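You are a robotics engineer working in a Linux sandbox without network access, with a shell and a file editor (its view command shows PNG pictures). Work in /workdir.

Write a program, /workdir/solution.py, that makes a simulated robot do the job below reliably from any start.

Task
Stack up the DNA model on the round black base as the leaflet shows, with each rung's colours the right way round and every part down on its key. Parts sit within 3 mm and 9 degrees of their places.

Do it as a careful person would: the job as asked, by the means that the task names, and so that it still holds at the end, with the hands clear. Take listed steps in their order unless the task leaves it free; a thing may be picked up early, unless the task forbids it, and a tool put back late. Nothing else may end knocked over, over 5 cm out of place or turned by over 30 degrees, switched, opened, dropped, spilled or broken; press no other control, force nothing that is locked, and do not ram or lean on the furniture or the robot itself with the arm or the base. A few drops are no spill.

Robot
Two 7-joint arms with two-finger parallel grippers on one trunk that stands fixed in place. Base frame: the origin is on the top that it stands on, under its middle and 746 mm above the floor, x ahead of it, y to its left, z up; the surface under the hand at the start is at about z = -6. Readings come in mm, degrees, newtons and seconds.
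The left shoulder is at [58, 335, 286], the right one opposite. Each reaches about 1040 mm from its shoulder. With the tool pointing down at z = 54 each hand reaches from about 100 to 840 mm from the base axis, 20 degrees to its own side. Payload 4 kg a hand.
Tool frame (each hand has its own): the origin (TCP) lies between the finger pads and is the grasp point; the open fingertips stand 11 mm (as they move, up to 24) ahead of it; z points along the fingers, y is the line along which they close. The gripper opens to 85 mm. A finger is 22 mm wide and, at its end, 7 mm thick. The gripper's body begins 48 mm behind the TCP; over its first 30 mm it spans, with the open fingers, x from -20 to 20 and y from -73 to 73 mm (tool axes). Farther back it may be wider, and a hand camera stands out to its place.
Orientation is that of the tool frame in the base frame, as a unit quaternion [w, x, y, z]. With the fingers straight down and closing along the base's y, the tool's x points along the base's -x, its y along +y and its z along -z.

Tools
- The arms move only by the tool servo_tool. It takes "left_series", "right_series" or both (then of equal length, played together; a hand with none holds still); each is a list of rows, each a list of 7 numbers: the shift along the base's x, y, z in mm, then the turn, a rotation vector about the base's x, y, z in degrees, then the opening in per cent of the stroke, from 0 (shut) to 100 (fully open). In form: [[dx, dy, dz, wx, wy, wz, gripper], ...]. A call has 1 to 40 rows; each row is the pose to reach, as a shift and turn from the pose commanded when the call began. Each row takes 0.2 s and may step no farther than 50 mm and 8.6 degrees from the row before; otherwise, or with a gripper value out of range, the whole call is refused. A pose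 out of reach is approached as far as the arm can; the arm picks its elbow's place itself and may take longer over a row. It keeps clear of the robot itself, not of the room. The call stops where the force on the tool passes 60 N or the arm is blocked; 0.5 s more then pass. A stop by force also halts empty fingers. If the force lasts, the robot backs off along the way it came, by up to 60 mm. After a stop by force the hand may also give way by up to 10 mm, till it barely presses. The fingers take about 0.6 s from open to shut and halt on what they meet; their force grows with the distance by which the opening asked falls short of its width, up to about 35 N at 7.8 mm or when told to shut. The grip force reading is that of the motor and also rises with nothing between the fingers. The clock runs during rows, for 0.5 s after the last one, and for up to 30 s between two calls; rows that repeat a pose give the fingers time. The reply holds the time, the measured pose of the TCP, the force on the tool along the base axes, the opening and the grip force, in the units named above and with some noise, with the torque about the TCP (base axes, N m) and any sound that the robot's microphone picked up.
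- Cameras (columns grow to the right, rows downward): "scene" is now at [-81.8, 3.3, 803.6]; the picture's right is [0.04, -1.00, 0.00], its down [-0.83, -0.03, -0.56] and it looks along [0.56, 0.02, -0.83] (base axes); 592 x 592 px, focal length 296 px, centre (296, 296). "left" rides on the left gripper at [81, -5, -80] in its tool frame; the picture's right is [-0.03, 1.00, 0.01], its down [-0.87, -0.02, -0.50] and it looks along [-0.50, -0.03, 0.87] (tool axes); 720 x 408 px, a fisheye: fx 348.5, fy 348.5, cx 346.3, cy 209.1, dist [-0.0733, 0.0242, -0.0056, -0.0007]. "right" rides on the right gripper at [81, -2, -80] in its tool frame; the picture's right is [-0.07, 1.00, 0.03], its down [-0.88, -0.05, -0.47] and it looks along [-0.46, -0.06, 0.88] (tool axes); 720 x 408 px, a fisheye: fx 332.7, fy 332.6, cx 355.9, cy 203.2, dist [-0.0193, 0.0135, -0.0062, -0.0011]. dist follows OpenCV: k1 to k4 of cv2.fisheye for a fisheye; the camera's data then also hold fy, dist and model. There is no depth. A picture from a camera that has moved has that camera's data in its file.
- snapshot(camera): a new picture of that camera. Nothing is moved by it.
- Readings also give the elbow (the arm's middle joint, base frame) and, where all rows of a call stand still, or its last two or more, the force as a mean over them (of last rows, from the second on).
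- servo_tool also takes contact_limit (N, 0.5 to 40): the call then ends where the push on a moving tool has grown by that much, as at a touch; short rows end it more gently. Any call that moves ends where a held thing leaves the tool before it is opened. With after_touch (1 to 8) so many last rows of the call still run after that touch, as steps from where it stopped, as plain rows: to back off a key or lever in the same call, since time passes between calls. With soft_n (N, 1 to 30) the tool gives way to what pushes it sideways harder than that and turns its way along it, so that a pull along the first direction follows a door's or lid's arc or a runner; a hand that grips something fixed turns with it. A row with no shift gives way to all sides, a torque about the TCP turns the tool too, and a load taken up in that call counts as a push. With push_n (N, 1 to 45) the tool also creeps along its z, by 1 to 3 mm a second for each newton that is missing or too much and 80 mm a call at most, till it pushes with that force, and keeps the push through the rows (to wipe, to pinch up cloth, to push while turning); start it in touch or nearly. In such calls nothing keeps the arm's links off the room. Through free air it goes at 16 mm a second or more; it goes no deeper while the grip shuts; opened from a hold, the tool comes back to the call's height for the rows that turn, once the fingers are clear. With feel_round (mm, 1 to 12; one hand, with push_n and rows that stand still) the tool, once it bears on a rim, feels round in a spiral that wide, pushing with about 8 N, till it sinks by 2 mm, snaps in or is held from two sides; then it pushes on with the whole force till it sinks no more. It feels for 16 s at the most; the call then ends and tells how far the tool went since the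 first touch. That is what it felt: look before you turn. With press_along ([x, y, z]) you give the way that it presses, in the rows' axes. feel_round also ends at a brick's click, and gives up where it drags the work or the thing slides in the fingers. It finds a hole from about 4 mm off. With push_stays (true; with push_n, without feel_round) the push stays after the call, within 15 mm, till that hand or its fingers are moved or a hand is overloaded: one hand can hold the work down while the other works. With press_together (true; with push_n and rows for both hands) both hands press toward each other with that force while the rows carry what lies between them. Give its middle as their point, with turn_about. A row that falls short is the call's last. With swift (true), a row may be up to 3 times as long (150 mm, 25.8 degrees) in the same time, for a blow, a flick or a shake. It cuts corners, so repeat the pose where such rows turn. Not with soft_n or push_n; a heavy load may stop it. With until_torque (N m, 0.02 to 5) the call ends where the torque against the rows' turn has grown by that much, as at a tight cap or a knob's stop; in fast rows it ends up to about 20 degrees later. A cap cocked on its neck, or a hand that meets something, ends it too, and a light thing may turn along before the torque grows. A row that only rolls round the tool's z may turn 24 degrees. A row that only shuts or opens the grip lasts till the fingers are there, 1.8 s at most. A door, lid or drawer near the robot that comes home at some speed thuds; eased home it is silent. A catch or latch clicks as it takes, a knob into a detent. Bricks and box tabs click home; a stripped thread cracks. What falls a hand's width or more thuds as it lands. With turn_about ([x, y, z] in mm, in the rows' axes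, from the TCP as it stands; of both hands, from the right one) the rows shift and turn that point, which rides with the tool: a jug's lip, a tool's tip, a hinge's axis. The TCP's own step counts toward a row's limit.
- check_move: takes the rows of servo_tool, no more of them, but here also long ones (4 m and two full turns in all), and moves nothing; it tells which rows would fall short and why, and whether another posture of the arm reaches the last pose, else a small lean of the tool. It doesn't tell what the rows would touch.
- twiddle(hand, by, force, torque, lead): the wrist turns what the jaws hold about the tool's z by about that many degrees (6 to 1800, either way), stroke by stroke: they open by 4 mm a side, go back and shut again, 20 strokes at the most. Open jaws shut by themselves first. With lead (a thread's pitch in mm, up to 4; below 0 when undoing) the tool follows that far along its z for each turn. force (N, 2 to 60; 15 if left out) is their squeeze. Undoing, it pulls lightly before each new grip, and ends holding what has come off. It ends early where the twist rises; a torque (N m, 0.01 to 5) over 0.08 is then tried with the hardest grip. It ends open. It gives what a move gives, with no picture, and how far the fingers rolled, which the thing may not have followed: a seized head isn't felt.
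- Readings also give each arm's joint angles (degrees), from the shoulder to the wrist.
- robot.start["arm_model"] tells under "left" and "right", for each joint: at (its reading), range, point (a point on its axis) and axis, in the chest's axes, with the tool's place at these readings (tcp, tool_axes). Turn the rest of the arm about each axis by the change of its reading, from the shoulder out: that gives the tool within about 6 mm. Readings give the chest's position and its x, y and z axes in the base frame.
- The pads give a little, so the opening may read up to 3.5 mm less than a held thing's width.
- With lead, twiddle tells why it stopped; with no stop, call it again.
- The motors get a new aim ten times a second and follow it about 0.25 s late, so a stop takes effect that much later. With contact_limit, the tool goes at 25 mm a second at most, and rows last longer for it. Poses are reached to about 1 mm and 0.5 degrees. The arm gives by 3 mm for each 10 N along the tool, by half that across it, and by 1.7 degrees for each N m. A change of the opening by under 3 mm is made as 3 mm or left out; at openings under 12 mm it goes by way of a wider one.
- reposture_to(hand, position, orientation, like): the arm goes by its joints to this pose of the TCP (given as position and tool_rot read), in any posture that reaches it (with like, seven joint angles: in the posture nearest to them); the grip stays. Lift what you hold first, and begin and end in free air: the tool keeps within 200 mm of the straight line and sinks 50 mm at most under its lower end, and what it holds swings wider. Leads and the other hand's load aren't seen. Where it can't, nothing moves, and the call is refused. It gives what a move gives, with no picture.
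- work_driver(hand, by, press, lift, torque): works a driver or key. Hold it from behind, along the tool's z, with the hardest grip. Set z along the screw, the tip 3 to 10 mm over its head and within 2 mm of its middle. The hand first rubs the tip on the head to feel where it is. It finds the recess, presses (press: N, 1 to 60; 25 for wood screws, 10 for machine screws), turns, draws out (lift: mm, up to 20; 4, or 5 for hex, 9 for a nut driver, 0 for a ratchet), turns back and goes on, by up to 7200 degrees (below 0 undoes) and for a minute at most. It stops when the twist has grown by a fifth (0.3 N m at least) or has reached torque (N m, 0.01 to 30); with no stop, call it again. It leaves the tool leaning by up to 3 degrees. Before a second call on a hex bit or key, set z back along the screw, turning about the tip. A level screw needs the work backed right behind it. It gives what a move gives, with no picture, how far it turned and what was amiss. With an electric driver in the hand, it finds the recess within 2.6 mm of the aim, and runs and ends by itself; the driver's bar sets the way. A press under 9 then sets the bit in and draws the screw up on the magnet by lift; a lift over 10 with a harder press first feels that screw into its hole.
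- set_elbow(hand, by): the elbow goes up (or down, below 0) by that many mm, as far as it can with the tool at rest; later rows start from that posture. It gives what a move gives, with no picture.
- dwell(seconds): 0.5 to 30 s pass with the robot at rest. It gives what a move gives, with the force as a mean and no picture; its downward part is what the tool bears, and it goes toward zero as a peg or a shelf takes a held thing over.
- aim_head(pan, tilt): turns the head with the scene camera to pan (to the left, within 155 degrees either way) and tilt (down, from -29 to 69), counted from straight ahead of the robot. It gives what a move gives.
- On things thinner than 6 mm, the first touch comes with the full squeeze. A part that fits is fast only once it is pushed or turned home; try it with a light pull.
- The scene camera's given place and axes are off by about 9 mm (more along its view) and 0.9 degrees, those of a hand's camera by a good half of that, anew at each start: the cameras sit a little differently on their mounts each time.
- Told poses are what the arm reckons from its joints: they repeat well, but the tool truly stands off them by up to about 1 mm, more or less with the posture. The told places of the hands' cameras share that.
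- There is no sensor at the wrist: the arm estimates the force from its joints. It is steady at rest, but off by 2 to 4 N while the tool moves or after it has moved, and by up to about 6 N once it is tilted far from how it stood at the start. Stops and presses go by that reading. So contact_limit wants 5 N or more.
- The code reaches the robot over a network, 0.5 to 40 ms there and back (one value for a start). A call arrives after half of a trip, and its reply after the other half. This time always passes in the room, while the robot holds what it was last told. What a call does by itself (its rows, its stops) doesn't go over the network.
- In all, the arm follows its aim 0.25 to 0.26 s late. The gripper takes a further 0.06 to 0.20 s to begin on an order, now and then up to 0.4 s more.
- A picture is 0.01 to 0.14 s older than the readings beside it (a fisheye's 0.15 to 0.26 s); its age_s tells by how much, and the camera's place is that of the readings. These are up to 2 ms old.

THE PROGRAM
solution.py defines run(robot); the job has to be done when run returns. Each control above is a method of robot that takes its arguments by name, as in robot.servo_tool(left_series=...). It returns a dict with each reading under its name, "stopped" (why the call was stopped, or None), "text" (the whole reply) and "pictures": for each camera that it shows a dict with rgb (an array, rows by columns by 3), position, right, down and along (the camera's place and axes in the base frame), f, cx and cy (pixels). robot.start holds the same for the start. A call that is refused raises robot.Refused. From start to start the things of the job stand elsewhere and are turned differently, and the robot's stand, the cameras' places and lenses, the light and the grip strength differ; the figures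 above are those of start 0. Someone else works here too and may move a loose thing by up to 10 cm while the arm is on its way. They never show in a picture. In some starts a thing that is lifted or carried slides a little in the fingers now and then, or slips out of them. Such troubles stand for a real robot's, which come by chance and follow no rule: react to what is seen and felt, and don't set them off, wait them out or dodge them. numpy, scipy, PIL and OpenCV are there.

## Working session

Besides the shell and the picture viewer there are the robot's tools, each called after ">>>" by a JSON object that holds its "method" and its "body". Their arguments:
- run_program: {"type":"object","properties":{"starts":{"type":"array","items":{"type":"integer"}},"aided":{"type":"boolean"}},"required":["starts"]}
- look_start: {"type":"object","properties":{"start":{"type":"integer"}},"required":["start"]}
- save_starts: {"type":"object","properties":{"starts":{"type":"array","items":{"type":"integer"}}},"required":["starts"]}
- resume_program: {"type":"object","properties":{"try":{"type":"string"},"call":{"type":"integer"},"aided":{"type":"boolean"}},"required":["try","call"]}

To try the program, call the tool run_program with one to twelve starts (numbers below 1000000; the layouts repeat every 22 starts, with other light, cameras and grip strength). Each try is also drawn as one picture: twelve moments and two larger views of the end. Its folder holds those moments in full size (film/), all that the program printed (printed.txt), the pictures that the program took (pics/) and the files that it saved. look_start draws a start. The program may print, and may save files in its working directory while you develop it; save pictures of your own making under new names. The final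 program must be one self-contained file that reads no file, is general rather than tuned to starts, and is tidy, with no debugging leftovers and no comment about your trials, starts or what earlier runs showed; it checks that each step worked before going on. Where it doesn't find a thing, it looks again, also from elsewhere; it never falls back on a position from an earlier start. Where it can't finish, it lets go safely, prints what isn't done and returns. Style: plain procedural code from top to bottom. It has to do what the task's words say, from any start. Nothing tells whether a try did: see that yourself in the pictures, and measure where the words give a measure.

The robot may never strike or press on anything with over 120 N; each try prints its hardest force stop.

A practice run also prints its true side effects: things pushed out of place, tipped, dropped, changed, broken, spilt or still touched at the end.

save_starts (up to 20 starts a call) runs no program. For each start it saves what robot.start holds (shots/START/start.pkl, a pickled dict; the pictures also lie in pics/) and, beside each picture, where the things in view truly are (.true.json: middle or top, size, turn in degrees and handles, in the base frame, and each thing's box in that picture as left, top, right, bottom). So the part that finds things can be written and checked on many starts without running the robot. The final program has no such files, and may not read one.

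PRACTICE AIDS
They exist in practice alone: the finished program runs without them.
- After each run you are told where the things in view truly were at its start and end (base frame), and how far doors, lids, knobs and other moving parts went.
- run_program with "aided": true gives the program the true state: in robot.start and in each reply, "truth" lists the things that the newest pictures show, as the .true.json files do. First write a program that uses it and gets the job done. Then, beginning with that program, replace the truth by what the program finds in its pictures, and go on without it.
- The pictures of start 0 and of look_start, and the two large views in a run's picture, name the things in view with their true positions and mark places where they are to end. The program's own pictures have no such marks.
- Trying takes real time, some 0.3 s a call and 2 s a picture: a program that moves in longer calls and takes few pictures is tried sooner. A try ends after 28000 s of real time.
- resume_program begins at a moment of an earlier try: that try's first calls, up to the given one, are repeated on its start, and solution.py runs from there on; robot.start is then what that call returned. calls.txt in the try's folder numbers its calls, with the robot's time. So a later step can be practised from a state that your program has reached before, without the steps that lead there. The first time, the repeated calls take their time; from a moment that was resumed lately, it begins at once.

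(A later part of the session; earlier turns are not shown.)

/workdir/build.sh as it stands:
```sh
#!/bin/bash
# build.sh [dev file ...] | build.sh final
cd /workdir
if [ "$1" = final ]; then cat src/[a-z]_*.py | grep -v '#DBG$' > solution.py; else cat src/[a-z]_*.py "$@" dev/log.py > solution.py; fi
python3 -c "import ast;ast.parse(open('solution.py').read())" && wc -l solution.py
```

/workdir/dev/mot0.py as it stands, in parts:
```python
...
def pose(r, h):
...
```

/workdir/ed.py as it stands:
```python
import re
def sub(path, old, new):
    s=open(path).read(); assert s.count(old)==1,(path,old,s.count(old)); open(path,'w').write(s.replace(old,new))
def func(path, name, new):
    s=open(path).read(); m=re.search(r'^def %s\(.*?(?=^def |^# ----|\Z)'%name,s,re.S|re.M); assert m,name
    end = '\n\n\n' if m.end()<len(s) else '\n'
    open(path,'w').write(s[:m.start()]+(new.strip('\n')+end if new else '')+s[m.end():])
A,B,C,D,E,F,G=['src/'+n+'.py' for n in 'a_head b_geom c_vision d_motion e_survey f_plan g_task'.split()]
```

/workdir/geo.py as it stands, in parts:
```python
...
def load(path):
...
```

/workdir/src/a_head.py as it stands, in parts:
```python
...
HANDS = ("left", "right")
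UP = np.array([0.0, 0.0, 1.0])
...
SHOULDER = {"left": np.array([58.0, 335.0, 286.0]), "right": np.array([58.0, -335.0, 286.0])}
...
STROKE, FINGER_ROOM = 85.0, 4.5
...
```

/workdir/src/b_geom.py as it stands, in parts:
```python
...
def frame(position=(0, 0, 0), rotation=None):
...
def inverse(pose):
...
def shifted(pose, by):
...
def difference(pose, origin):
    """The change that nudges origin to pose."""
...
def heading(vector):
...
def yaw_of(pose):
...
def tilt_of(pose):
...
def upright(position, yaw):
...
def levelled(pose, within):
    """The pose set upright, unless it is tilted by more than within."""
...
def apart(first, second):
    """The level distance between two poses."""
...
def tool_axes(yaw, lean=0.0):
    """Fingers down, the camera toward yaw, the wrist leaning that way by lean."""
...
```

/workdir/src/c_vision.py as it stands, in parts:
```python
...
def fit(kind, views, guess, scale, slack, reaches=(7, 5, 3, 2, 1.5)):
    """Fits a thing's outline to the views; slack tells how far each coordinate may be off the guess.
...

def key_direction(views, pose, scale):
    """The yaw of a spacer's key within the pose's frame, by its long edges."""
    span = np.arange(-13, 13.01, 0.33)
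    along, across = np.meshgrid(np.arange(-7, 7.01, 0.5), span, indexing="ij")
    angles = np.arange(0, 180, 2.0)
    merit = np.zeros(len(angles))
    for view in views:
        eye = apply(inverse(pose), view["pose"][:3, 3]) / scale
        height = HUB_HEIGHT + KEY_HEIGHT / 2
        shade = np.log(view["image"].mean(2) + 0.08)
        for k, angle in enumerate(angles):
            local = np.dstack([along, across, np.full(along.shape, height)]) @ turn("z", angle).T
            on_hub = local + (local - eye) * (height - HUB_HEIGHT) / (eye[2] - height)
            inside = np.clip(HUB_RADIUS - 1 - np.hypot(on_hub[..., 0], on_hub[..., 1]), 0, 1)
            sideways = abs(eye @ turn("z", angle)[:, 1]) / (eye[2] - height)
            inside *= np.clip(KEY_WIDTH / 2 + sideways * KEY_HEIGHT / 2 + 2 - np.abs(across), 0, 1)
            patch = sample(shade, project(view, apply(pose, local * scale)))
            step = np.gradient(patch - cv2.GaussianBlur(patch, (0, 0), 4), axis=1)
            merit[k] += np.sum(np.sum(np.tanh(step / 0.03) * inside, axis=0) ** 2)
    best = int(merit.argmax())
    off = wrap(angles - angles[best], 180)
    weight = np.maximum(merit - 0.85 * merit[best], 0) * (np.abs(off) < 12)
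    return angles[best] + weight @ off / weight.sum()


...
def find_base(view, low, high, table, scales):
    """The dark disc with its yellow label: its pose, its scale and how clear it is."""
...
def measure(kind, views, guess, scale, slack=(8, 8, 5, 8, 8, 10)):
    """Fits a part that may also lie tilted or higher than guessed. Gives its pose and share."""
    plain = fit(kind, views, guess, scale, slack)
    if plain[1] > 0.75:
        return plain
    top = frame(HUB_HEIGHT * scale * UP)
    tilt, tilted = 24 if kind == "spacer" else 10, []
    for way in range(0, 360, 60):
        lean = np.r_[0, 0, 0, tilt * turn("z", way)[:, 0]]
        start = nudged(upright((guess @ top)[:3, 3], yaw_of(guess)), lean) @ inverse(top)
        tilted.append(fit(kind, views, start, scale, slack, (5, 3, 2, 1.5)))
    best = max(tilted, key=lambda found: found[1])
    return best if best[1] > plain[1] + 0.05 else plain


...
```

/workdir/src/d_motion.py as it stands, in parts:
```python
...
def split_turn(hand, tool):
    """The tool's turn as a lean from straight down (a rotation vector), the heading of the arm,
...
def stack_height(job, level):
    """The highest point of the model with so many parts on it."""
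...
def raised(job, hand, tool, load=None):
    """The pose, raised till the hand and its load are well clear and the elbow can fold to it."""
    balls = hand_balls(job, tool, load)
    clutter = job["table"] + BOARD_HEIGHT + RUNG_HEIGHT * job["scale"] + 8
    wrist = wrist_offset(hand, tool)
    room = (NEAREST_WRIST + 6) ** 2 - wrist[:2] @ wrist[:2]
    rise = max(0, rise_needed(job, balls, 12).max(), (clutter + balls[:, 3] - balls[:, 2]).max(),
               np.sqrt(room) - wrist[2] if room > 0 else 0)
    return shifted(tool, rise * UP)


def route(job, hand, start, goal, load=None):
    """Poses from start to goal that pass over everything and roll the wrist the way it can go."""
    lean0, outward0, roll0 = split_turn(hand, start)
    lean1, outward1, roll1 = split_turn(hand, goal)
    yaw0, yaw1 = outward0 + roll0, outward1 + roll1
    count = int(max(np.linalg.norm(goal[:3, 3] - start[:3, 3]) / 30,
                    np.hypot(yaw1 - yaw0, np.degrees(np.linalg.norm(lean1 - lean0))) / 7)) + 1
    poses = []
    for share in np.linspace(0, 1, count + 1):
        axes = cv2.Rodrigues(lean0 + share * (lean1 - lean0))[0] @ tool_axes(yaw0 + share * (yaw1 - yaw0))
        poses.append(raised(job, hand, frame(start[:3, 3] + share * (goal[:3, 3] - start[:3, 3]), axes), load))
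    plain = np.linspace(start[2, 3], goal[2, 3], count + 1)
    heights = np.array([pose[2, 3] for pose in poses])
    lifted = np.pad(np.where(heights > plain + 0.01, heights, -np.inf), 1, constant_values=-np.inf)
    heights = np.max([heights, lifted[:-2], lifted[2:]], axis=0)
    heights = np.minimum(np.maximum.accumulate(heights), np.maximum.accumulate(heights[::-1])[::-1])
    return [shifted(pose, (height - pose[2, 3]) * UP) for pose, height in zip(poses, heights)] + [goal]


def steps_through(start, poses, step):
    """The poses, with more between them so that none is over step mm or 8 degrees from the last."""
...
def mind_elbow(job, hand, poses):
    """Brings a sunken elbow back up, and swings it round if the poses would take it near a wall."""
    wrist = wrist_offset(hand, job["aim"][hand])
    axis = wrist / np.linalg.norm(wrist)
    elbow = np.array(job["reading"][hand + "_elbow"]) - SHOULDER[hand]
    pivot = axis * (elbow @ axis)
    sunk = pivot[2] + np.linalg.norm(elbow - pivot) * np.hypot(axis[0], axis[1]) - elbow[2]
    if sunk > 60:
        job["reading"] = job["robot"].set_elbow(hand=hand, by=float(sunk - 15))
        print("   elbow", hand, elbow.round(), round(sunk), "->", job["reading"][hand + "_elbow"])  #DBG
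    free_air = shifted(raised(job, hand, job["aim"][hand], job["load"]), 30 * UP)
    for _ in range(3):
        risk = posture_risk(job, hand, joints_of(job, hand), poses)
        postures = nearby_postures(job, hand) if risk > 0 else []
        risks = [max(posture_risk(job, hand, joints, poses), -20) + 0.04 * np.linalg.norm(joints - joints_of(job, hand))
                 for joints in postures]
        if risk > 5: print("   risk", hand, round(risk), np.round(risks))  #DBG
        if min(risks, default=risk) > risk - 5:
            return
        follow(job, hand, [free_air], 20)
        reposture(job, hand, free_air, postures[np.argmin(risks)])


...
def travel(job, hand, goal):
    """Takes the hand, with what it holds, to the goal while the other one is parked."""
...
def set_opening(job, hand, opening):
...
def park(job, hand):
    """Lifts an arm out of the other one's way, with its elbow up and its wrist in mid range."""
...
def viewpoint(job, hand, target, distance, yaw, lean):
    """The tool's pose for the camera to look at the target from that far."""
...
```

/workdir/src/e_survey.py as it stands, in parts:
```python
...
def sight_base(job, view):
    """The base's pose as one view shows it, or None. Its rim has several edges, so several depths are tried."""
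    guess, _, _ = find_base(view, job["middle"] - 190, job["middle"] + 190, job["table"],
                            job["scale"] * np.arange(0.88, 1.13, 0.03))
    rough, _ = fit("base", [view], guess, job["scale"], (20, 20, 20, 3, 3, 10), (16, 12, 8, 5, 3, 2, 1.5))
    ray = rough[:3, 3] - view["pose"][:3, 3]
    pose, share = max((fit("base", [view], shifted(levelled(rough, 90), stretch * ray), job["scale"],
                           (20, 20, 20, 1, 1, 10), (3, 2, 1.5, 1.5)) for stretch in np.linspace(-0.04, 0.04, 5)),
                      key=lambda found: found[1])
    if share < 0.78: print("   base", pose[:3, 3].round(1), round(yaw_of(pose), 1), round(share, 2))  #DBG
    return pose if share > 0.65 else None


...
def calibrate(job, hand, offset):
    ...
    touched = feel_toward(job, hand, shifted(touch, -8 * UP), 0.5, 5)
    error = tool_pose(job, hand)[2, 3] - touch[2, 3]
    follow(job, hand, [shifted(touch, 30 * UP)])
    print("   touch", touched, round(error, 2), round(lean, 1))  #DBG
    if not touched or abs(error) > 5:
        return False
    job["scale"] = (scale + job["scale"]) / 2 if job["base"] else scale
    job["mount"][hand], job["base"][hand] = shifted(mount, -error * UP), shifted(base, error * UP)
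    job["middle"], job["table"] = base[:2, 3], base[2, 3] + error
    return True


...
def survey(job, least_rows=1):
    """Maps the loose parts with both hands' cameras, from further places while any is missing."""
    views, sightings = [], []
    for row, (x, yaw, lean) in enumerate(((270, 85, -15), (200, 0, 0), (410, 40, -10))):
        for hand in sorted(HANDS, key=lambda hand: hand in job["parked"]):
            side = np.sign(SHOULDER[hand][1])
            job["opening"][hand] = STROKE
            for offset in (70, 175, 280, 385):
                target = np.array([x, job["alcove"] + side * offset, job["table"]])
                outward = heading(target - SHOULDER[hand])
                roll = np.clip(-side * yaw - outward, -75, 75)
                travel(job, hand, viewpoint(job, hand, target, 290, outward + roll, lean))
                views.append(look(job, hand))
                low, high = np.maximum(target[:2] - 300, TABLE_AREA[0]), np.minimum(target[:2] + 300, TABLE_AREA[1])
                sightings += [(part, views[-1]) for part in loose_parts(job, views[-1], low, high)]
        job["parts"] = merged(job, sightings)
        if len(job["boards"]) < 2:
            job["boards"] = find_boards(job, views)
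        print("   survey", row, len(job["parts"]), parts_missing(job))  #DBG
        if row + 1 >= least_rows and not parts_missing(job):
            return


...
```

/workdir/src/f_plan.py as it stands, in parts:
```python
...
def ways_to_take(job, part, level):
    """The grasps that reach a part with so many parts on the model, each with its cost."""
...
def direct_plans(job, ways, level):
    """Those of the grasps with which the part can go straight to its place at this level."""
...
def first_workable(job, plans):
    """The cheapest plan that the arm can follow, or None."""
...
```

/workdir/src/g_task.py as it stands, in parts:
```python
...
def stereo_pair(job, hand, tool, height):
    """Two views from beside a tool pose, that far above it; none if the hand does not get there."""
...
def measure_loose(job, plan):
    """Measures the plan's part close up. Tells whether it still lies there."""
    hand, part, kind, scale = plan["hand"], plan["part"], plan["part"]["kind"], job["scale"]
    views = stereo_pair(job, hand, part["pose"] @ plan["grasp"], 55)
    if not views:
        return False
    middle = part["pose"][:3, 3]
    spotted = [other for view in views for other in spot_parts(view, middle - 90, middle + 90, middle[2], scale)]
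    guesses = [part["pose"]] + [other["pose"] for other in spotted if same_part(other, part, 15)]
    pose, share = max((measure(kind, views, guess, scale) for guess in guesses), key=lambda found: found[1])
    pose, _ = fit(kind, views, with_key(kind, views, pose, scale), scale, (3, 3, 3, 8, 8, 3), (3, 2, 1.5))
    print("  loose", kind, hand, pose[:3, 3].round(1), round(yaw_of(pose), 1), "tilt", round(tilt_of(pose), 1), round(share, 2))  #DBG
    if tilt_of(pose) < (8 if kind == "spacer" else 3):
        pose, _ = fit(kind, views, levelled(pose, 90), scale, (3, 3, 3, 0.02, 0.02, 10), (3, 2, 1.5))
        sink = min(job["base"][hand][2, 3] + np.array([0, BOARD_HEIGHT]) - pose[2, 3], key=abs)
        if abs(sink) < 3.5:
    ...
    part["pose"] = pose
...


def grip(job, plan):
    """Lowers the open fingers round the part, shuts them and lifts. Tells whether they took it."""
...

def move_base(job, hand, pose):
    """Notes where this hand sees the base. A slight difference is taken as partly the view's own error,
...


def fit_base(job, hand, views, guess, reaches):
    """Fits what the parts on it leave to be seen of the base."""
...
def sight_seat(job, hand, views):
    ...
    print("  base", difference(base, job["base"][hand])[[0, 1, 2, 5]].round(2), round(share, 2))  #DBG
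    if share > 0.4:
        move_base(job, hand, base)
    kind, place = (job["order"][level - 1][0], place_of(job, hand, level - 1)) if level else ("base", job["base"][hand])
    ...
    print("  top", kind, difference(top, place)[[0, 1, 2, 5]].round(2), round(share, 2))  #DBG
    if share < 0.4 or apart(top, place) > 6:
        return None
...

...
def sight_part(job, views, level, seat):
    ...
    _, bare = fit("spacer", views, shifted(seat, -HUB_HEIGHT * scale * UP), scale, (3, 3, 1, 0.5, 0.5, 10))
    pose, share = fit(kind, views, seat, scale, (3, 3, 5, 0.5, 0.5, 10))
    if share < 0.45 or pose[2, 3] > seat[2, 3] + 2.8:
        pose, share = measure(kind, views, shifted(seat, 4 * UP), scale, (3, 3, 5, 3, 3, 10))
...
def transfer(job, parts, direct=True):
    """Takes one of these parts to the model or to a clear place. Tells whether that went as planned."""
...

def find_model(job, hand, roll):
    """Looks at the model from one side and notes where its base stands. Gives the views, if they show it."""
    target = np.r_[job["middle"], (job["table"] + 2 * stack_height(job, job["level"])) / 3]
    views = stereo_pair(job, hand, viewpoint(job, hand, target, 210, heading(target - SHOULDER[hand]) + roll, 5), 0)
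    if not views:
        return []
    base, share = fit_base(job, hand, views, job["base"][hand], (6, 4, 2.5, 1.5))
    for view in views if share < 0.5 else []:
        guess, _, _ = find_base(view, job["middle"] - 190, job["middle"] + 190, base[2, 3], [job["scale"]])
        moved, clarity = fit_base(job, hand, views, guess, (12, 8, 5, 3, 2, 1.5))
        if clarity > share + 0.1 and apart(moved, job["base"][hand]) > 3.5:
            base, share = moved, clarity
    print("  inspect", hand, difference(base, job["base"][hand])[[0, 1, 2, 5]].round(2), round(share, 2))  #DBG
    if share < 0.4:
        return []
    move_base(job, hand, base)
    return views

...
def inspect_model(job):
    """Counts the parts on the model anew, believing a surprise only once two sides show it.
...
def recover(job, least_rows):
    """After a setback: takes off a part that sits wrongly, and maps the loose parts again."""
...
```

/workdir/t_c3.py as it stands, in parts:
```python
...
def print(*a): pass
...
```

View /workdir/v/a.png

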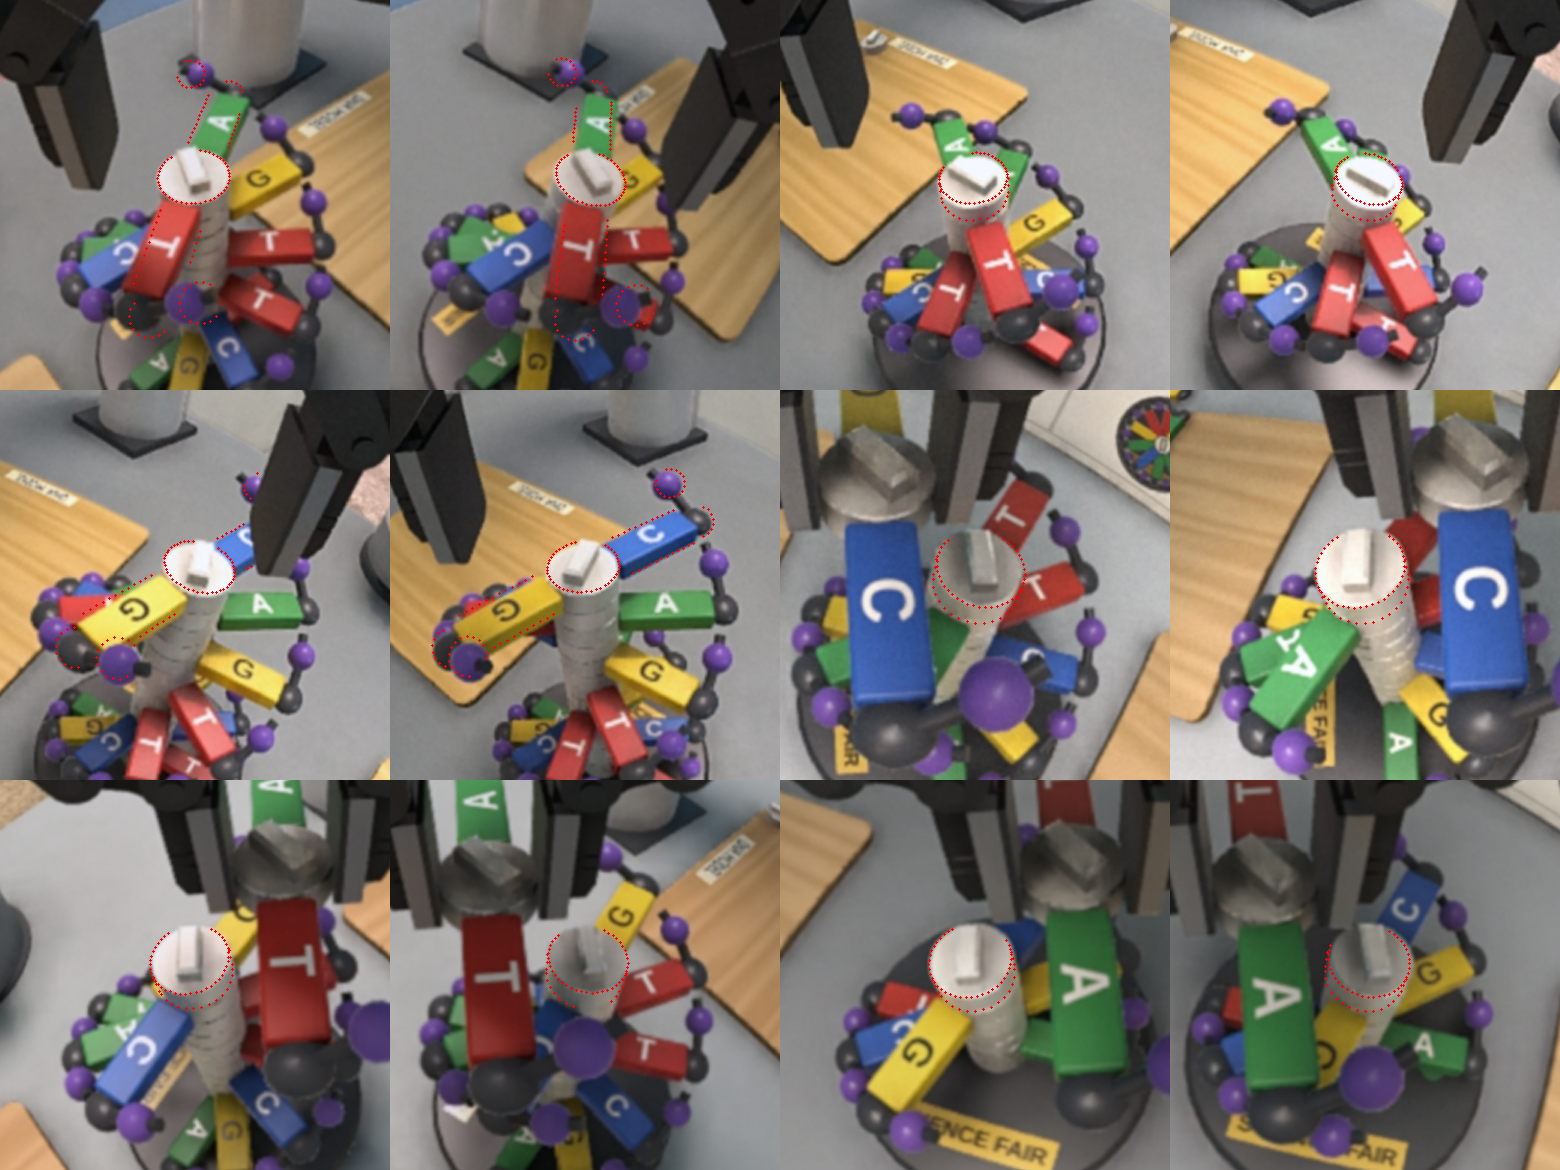

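```bash
cd /workdir && python3 - <<'E'
import pickle,numpy as np
L=pickle.load(open('runs/014_start102/log.pkl','rb'))
print(L[-1][4]['alcove'])
for e in L:
    if e[2]=='right' and (556<e[0]<600 or 200<e[0]<265): r=e[5]; print(e[0],np.round(r['right_position']),np.round(r['right_elbow']),np.round(r['right_joint angles']))
E
grep "@58[0-9] " runs/014_start102/out.txt | cut -c1-330; cat t_fake.py; python3 - <<'E'
import pickle,glob,numpy as np
for d in sorted(glob.glob('/workdir/runs/01[34]_*')):
    L=pickle.load(open(d+'/log.pkl','rb')); a=L[-1][4]['alcove']
    print(d[-12:],round(a),[(round(max(s*(e[5][h+'_elbow'][1]-a) for e in L[1:])),round(max(abs(e[5][h+'_joint angles'][2]) for e in L[1:]))) for h,s in(('left',1),('right',-1))])
E
```

```text
78.0
208 [211. 103. 168.] [ 210. -145.  633.] [ 52.  35. -29.  90.  17.  64. -18.]
210 [267.  80. 168.] [ 230. -164.  633.] [ 46.  35. -28.  90.  17.  65. -11.]
212 [269. -23. 180.] [ 168. -314.  692.] [ 12.  16. -44. 122.   6.  34.  27.]
214 [ 269. -128.  181.] [  94. -350.  705.] [-18.   6. -52. 132. -13.  36.  62.]
216 [ 269. -234.  180.] [  46. -328.  706.] [-37.  -1. -40. 137. -23.  44.  98.]
218 [ 267. -338.  181.] [  55. -333.  707.] [-48.   0. -24. 136. -19.  50. 120.]
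240 [218.   6. 182.] [ 179. -242.  680.] [ 39.  21. -34. 110.  14.  53. -80.]
242 [218. -99. 182.] [ 118. -310.  702.] [ 25.   9. -34. 125.   7.  48. -63.]
244 [ 218. -204.  183.] [  32. -341.  706.] [ 11.  -4. -26. 136.  -2.  47. -35.]
246 [ 218. -309.  183.] [ -18. -336.  699.] [  1. -10.  -5. 142.  -1.  49.  -5.]
248 [399.  -3. 183.] [ 218. -253.  668.] [ 28.  25. -23. 103.  15.  45. -18.]
250 [ 400. -108.  183.] [ 183. -310.  688.] [ 12.  18. -25. 114.  10.  40.  -2.]
252 [ 400. -213.  182.] [ 147. -346.  697.] [ -6.  12. -25. 121.   2.  38.  20.]
254 [ 400. -318.  183.] [ 127. -366.  700.] [-24.  11. -22. 123.  -4.  40.  46.]
568 [268. -23. 181.] [ 148. -301.  696.] [ 22.  13. -31. 123.  -2.  33.  35.]
570 [ 269. -128.  181.] [  84. -336.  706.] [  1.   4. -31. 133. -17.  36.  66.]
572 [ 269. -233.  182.] [  45. -332.  706.] [-14.  -2. -18. 138. -22.  44.  97.]
574 [ 268. -339.  181.] [  55. -333.  707.] [-26.  -0.  -2. 136. -19.  50. 120.]
576 [218.   6. 199.] [-75. -75. 593.] [-64. -42. -92. 108. -44.  75. -15.]
579 [218. -99. 183.] [  29. -246.  697.] [ -80.  -11. -124.  125.  -12.   49.  -36.]
581 [ 218. -204.  183.] [  49. -362.  706.] [ -82.    5. -120.  135.    6.   47.  -42.]
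585 [ 217. -309.  183.] [  -5. -398.  696.] [-124.   13. -135.  141.   12.   49.  -20.]
@581    risk right 100 [ 69.  38.  12.   2.  13.  25.  36.  47.  58.  69. 127. 150. 175. 201. 223. 237.]
@583    reposture right [ -82.   11. -125.  132.   11.   55.  -50.] [55.0, -407.1, 700.0] -> [-120.    8. -156.  132.    4.   55.  -38.] [18.0, -366.0, 702.7] 8.7 None
@585    risk right 29 [ 60.  94. 131. 168. 201. 227.   4.   0.   8.  17.  25.  37.  49.  62.  75.  90.]
@586    servo_tool ['the right upper arm leant on something, up to 65 N', 'stopped in row 4 (right hand): the arm was blocked (upper arm on something outside); the commanded pose is now the measured one']
@586    ! right [ 0.  -2.6 -4.1 -1.1  0.4 -0.5] stopped in row 4 (right hand): the arm was blocked (upper arm on something outside); the commanded pose is now the measured one [-123.7, 16.6, -139.0, 136.8, 14.0, 57.3, -24.7]
@587    reposture_to ['the right upper arm leant on something, up to 10 N']
@587    reposture right [-124.   17. -139.  137.   14.   57.  -25.] [-18.1, -418.0, 690.0] -> [-139.   16. -149.  137.    9.   57.  -16.] [-34.2, -390.0, 691.9] 8.7 None
@587    risk right 7 [ 35.  67. 104. 142. 180. 212. 236.   2.  10.  19.  28.  40.  53.  67.  82. 104.]
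@589    reposture right [-138.   16. -149.  137.   10.   57.  -16.] [-33.0, -390.0, 692.0] -> [-141.   15. -150.  137.    9.   57.  -15.] [-35.1, -383.9, 691.9] 9.8 None
# replays the snapshot poses of a run on a kinematic fake robot
import off
from off import *
import sys,time
np.set_printoptions(suppress=True,linewidth=200,precision=1)
class Fake:
    class Refused(Exception): pass
    def __init__(s,st): s.start=st; s.q={h:np.array(st[h+'_joint angles']) for h in HANDS}; s.worst=dict.fromkeys(HANDS,0); s.n=0
    def read(s):
        r={'stopped':None,'text':''}
        for h in HANDS:
            x,y,z,w=Rotation.from_matrix(s.T[h][:3,:3]).as_quat()
            r.update({h+'_position':s.T[h][:3,3],h+'_tool_rot':[w,x,y,z],h+'_joint angles':s.q[h],h+'_elbow':arm_at(s.job,h,s.q[h])[0].round()})
        return r
    def servo_tool(s,**k):
        h=list(k)[0][:-7]; T0=s.T[h]
        for row in k[h+'_series']:
            T=nudged(T0,np.array(row[:6])); ch=difference(T,s.T[h])
            for i in range(4):
                e,p,J=arm_at(s.job,h,s.q[h]); c=ch/4; c[:3]=(T[:3,3]-p)/(4-i); s.q[h]=s.q[h]+np.linalg.pinv(J)@c
            s.T[h]=T
            if s.on: s.worst[h]=max(s.worst[h],round(abs(e[1])))
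        return s.read()
    def set_elbow(s,hand,by):
        s.job['reading']=s.read(); z=arm_at(s.job,hand,s.q[hand])[0][2]+by
        s.q[hand]=min(nearby_postures(s.job,hand),key=lambda q:abs(arm_at(s.job,hand,q)[0][2]-z)+.05*np.linalg.norm(q-s.q[hand])); return s.read()
    def reposture_to(s,hand,position,orientation,like):
        s.n+=1; q=np.array(like); w,x,y,z=orientation; T=frame(position,Rotation.from_quat([x,y,z,w]).as_matrix())
        import t_ik
        for _ in range(6):
            _,_,P=t_ik.arm_at(s.start['arm_model'][hand],q); q=q+np.linalg.pinv(arm_at(s.job,hand,q)[2])@difference(T,P)
        for f in np.linspace(0,1,6):
            if s.on: s.worst[hand]=max(s.worst[hand],round(abs(arm_at(s.job,hand,s.q[hand]*(1-f)+f*q)[0][1])))
        s.q[hand]=q; s.T[hand]=T; return s.read()
    def aim_head(s,**k): raise StopIteration
if not os.environ.get('V'): off.print=lambda *a:None
for d in sys.argv[1:]:
    n=int(d.split('start')[1]); F=Fake(pickle.load(open('shots/%d/start.pkl'%n,'rb'))); job=F.job=new_job(F); F.T=dict(job['aim']); R=load_run(d); t=time.time(); F.on=True
    try: clear_the_view(job)
    except StopIteration: pass
    first=dict(F.worst),F.n; F.worst=dict.fromkeys(HANDS,0)
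    for e in R:
        if e['hand']!='scene': job['level']=e['job']['level']; travel(job,e['hand'],tool_pose(e['job'],e['hand']))
    print(d,'alcove',round(job['alcove']),[round(F.start[h+'_elbow'][1]) for h in HANDS],first,F.worst,F.n,round(time.time()-t))
/013_start10 40 [(298, 46), (334, 56)]
/013_start11 108 [(356, 78), (451, 44)]
/013_start12 4 [(421, 46), (363, 48)]
/013_start13 34 [(361, 71), (408, 60)]
/013_start16 36 [(366, 59), (387, 50)]
/013_start18 -32 [(366, 42), (327, 50)]
/013_start19 176 [(250, 132), (513, 38)]
s/013_start2 76 [(375, 62), (434, 74)]
s/013_start3 154 [(314, 55), (487, 124)]
s/013_start4 32 [(330, 48), (399, 62)]
s/013_start6 140 [(343, 102), (477, 65)]
s/013_start7 70 [(374, 67), (405, 46)]
/014_start10 40 [(364, 54), (448, 49)]
014_start101 14 [(463, 99), (405, 56)]
014_start102 78 [(358, 105), (476, 135)]
014_start103 14 [(385, 68), (401, 42)]
014_start105 106 [(350, 85), (454, 41)]
014_start109 96 [(309, 78), (447, 42)]
014_start111 34 [(356, 66), (406, 40)]
014_start115 16 [(415, 59), (446, 81)]
014_start118 30 [(352, 59), (450, 79)]
/014_start18 -32 [(414, 76), (390, 65)]
/014_start20 102 [(396, 103), (447, 53)]
/014_start44 -8 [(419, 64), (440, 149)]
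```

```bash
cd /workdir && sed -n '263,311p' runs/013_start12/calls.txt | awk '{printf "%s:%s %s | ", $1,$2,substr($4,1,4)}'; echo; grep -h "LOST" runs/*/out.txt | cut -c1-100; grep -c SLID runs/01[34]*/out.txt | tr '\n' ' '
```

```text
263:404.7 serv | 264:404.7 chec | 265:411.3 serv | 266:411.4 snap | 267:412.9 serv | 268:413.0 snap | 269:413.3 chec | 270:414.8 serv | 271:417.1 serv | 272:418.3 serv | 273:419.8 serv | 274:425.4 serv | 275:425.4 snap | 276:426.8 serv | 277:426.8 snap | 278:428.7 serv | 279:430.0 serv | 280:434.7 serv | 281:435.9 serv | 282:437.0 serv | 283:438.7 serv | 284:440.1 serv | 285:440.1 snap | 286:441.4 serv | 287:441.5 snap | 288:441.8 chec | 289:444.2 serv | 290:444.2 snap | 291:445.6 serv | 292:445.6 snap | 293:446.1 chec | 294:447.6 serv | 295:449.7 serv | 296:450.9 serv | 297:452.4 serv | 298:454.9 serv | 299:455.0 snap | 300:456.5 serv | 301:456.6 snap | 302:458.3 serv | 303:459.6 serv | 304:464.1 serv | 305:465.2 serv | 306:466.4 serv | 307:468.1 serv | 308:469.4 serv | 309:469.4 snap | 310:471.0 serv | 311:471.0 snap | 
@293   LOST green [341. 290.  60.] 30.5 [ 288. -139.   27.] [242. 126.]
@299   LOST spacer [286. 364.  50.] 1.3 [285. 365.  30.] [254.  31.]
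@453   LOST spacer [ 175. -263.   70.] 2.6 [ 165. -301.   30.] [254.  31.]
@204   LOST spacer [208. 160. 127.] 4.2 [206. 287.  29.] [236.  93.]
@302   LOST spacer [ 262. -233.   67.] 2.9 [ 237. -276.   24.] [334. -40.]
@487   LOST green [333. -38. 174.] 11.3 [ 502. -375.   15.] [333. -39.]
@435   LOST spacer [167. 244.  71.] 2.7 [156. 281.  29.] [267.  -2.]
runs/013_start10/out.txt:0 runs/013_start11/out.txt:0 runs/013_start12/out.txt:0 runs/013_start13/out.txt:0 runs/013_start16/out.txt:3 runs/013_start18/out.txt:0 runs/013_start19/out.txt:0 runs/013_start2/out.txt:1 runs/013_start3/out.txt:0 runs/013_start4/out.txt:0 runs/013_start6/out.txt:3 runs/013_start7/out.txt:0 runs/014_start10/out.txt:1 runs/014_start101/out.txt:0 runs/014_start102/out.txt:1 runs/014_start103/out.txt:0 runs/014_start105/out.txt:0 runs/014_start109/out.txt:0 runs/014_start111/out.txt:0 runs/014_start115/out.txt:1 runs/014_start118/out.txt:1 runs/014_start18/out.txt:4 runs/014_start20/out.txt:0 runs/014_start44/out.txt:5 
```

```bash
cd /workdir && python3 - <<'E'
from ed import *
sub(C,'''def key_direction(views''','''def best_of(fits):
    """Of several pairs of pose and share, the one with the greatest share."""
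    return max(fits, key=lambda found: found[1])


def key_direction(views''')
sub(C,'best = max(tilted, key=lambda found: found[1])','best = best_of(tilted)')
sub(E,'''    pose, share = max((fit("base", [view], shifted(levelled(rough, 90), stretch * ray), job["scale"],
                           (20, 20, 20, 1, 1, 10), (3, 2, 1.5, 1.5)) for stretch in np.linspace(-0.04, 0.04, 5)),
                      key=lambda found: found[1])
''','''    pose, share = best_of(fit("base", [view], shifted(levelled(rough, 90), stretch * ray), job["scale"],
                              (20, 20, 20, 1, 1, 10), (3, 2, 1.5, 1.5)) for stretch in np.linspace(-0.04, 0.04, 5))
''')
sub(G,'max((measure(kind, views, guess, scale) for guess in guesses), key=lambda found: found[1])','best_of(measure(kind, views, guess, scale) for guess in guesses)')
func(G,'move_base','''def move_base(job, hand, pose, share):
    """Notes where this hand sees the base. A slight shift counts only if it is seen clearly, and then by
    half; the turn counts only with a great shift, since the parts hide the marks that show it."""
    old = job["base"][hand]
    place, yaw = pose[:2, 3], yaw_of(pose)
    if apart(pose, old) < (4 if share > 0.7 else 8):
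        place, yaw = old[:2, 3] + 0.5 * (share > 0.7) * (place - old[:2, 3]), yaw_of(old)
    change = upright((*place, old[2, 3]), yaw) @ inverse(old)
    job["base"] = {other: change @ base for other, base in job["base"].items()}
    job["middle"] = place
''')
sub(G,'''    if share > 0.4:
        move_base(job, hand, base)''','''    if share > 0.4:
        move_base(job, hand, base, share)''')
sub(G,'if share < 0.4 or apart(top, place) > 6:','if share < 0.27 or apart(top, place) > (6 if share > 0.4 else 2.5):')
func(G,'find_model','''def find_model(job, hand, roll):
    """Looks at the model from one side and notes where its base stands. Gives the views, if they show it."""
    target = np.r_[job["middle"], (job["table"] + 2 * stack_height(job, job["level"])) / 3]
    views = stereo_pair(job, hand, viewpoint(job, hand, target, 210, heading(target - SHOULDER[hand]) + roll, 5), 0)
    if not views:
        return []
    base, share = fit_base(job, hand, views, job["base"][hand], (6, 4, 2.5, 1.5))
    if share < 0.4:
        guesses = [find_base(view, job["middle"] - 190, job["middle"] + 190, base[2, 3], [job["scale"]])[0]
                   for view in views]
        base, share = best_of(fit_base(job, hand, views, guess, (12, 8, 5, 3, 2, 1.5)) for guess in guesses)
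    print("  inspect", hand, difference(base, job["base"][hand])[[0, 1, 2, 5]].round(2), round(share, 2))  #DBG
    if share < 0.4:
        return []
    move_base(job, hand, base, share)
    return views
''')
sub(G,'''    pose, share = fit(kind, views, seat, scale, (3, 3, 5, 0.5, 0.5, 10))
''','''    pose, share = best_of(fit(kind, views, seat @ upright((0, 0, 0), twist), scale, (3, 3, 5, 0.5, 0.5, 10))
                          for twist in (0, -6, 6))
''')
sub(D,'RUNG_HEIGHT * job["scale"] + 8','RUNG_HEIGHT * job["scale"] + 12')
func(D,'route','''def route(job, hand, start, goal, load=None):
    """Poses from start to goal that pass over everything, keep a load low and roll the wrist the way it can go."""
    lean0, outward0, roll0 = split_turn(hand, start)
    lean1, outward1, roll1 = split_turn(hand, goal)
    yaw0, yaw1 = outward0 + roll0, outward1 + roll1
    count = int(max(np.linalg.norm(goal[:3, 3] - start[:3, 3]) / 30,
                    np.hypot(yaw1 - yaw0, np.degrees(np.linalg.norm(lean1 - lean0))) / 7)) + 2
    line = np.linspace(start[:3, 3], goal[:3, 3], count)
    if load is not None:
        line[1:-1, 2] = line[:, 2].min()
    poses = []
    for point, share in zip(line, np.linspace(0, 1, count)):
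        axes = cv2.Rodrigues(lean0 + share * (lean1 - lean0))[0] @ tool_axes(yaw0 + share * (yaw1 - yaw0))
        poses.append(raised(job, hand, frame(point, axes), load))
    heights = np.array([pose[2, 3] for pose in poses])
    lifted = np.pad(np.where(heights > line[:, 2] + 0.01, heights, -np.inf), 1, constant_values=-np.inf)
    heights = np.max([heights, lifted[:-2], lifted[2:]], axis=0)
    heights = np.minimum(np.maximum.accumulate(heights), np.maximum.accumulate(heights[::-1])[::-1])
    return [shifted(pose, (height - pose[2, 3]) * UP) for pose, height in zip(poses, heights)] + [goal]
''')
sub(D,'free_air = shifted(raised(job, hand, job["aim"][hand], job["load"]), 30 * UP)','free_air = shifted(raised(job, hand, shifted(job["aim"][hand], -30 * UP), job["load"]), 30 * UP)')
sub(E,'''            side = np.sign(SHOULDER[hand][1])
            job["opening"][hand] = STROKE
''','''            side = np.sign(SHOULDER[hand][1])
            job["opening"][hand] = STROKE
            if row:
                park(job, hand)
''')
sub(E,'job["middle"], job["table"] = base[:2, 3], base[2, 3] + error','job["middle"], job["alcove"], job["table"] = base[:2, 3], base[1, 3], base[2, 3] + error')
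E
cat > dev/drop.py <<'E'


def build(job):
    """dev: stacks some levels, then lets parts fall to see how they land"""
    survey(job)
    top = 3 + 2 * (int(job["middle"][0]) % 3)
    while job["level"] < top:
        kind = job["order"][job["level"]][0]
        if not transfer(job, [part for part in job["parts"] if part["kind"] == kind]):
            recover(job, 1)
    rng = np.random.default_rng(int(job["middle"][1] + 500))
    for n in range(6):
        kind = "spacer" if n % 2 == 0 else ("green", "blue")[n // 2 % 2]
        ways = sum([ways_to_take(job, p, job["level"]) for p in job["parts"] if p["kind"] == kind], [])
        plan = first_workable(job, direct_plans(job, ways, job["level"]))
        if plan is None or not measure_loose(job, plan) or not grip(job, plan):
            continue
        hand = plan["hand"]
        tool = plan["goal"] @ inverse(job["load"]["pose"])
        goal = raised(job, hand, shifted(tool, tool[:3, 1] * 30 + 30 * UP), job["load"])
        if n >= 4:
            out = (job["aim"][hand][:3, 3] - tool[:3, 3]) * (1, 1, 0)
            goal = shifted(goal, out / np.linalg.norm(out) * rng.uniform(70, 130))
        travel(job, hand, goal)
        print("DROP", kind, goal[:3, 3].round())
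        set_opening(job, hand, STROKE)
        job["load"] = None
    for hand in HANDS:
        park(job, hand)
    job["robot"].snapshot(camera="scene")
    inspect_model(job)
    survey(job, 3)
    print("FOUND", [(p["kind"], p["pose"][:3, 3].round().tolist(), round(tilt_of(p["pose"]))) for p in job["parts"]])
    return "drop test"
E
./build.sh dev/drop.py
```

```text
1795 solution.py
```

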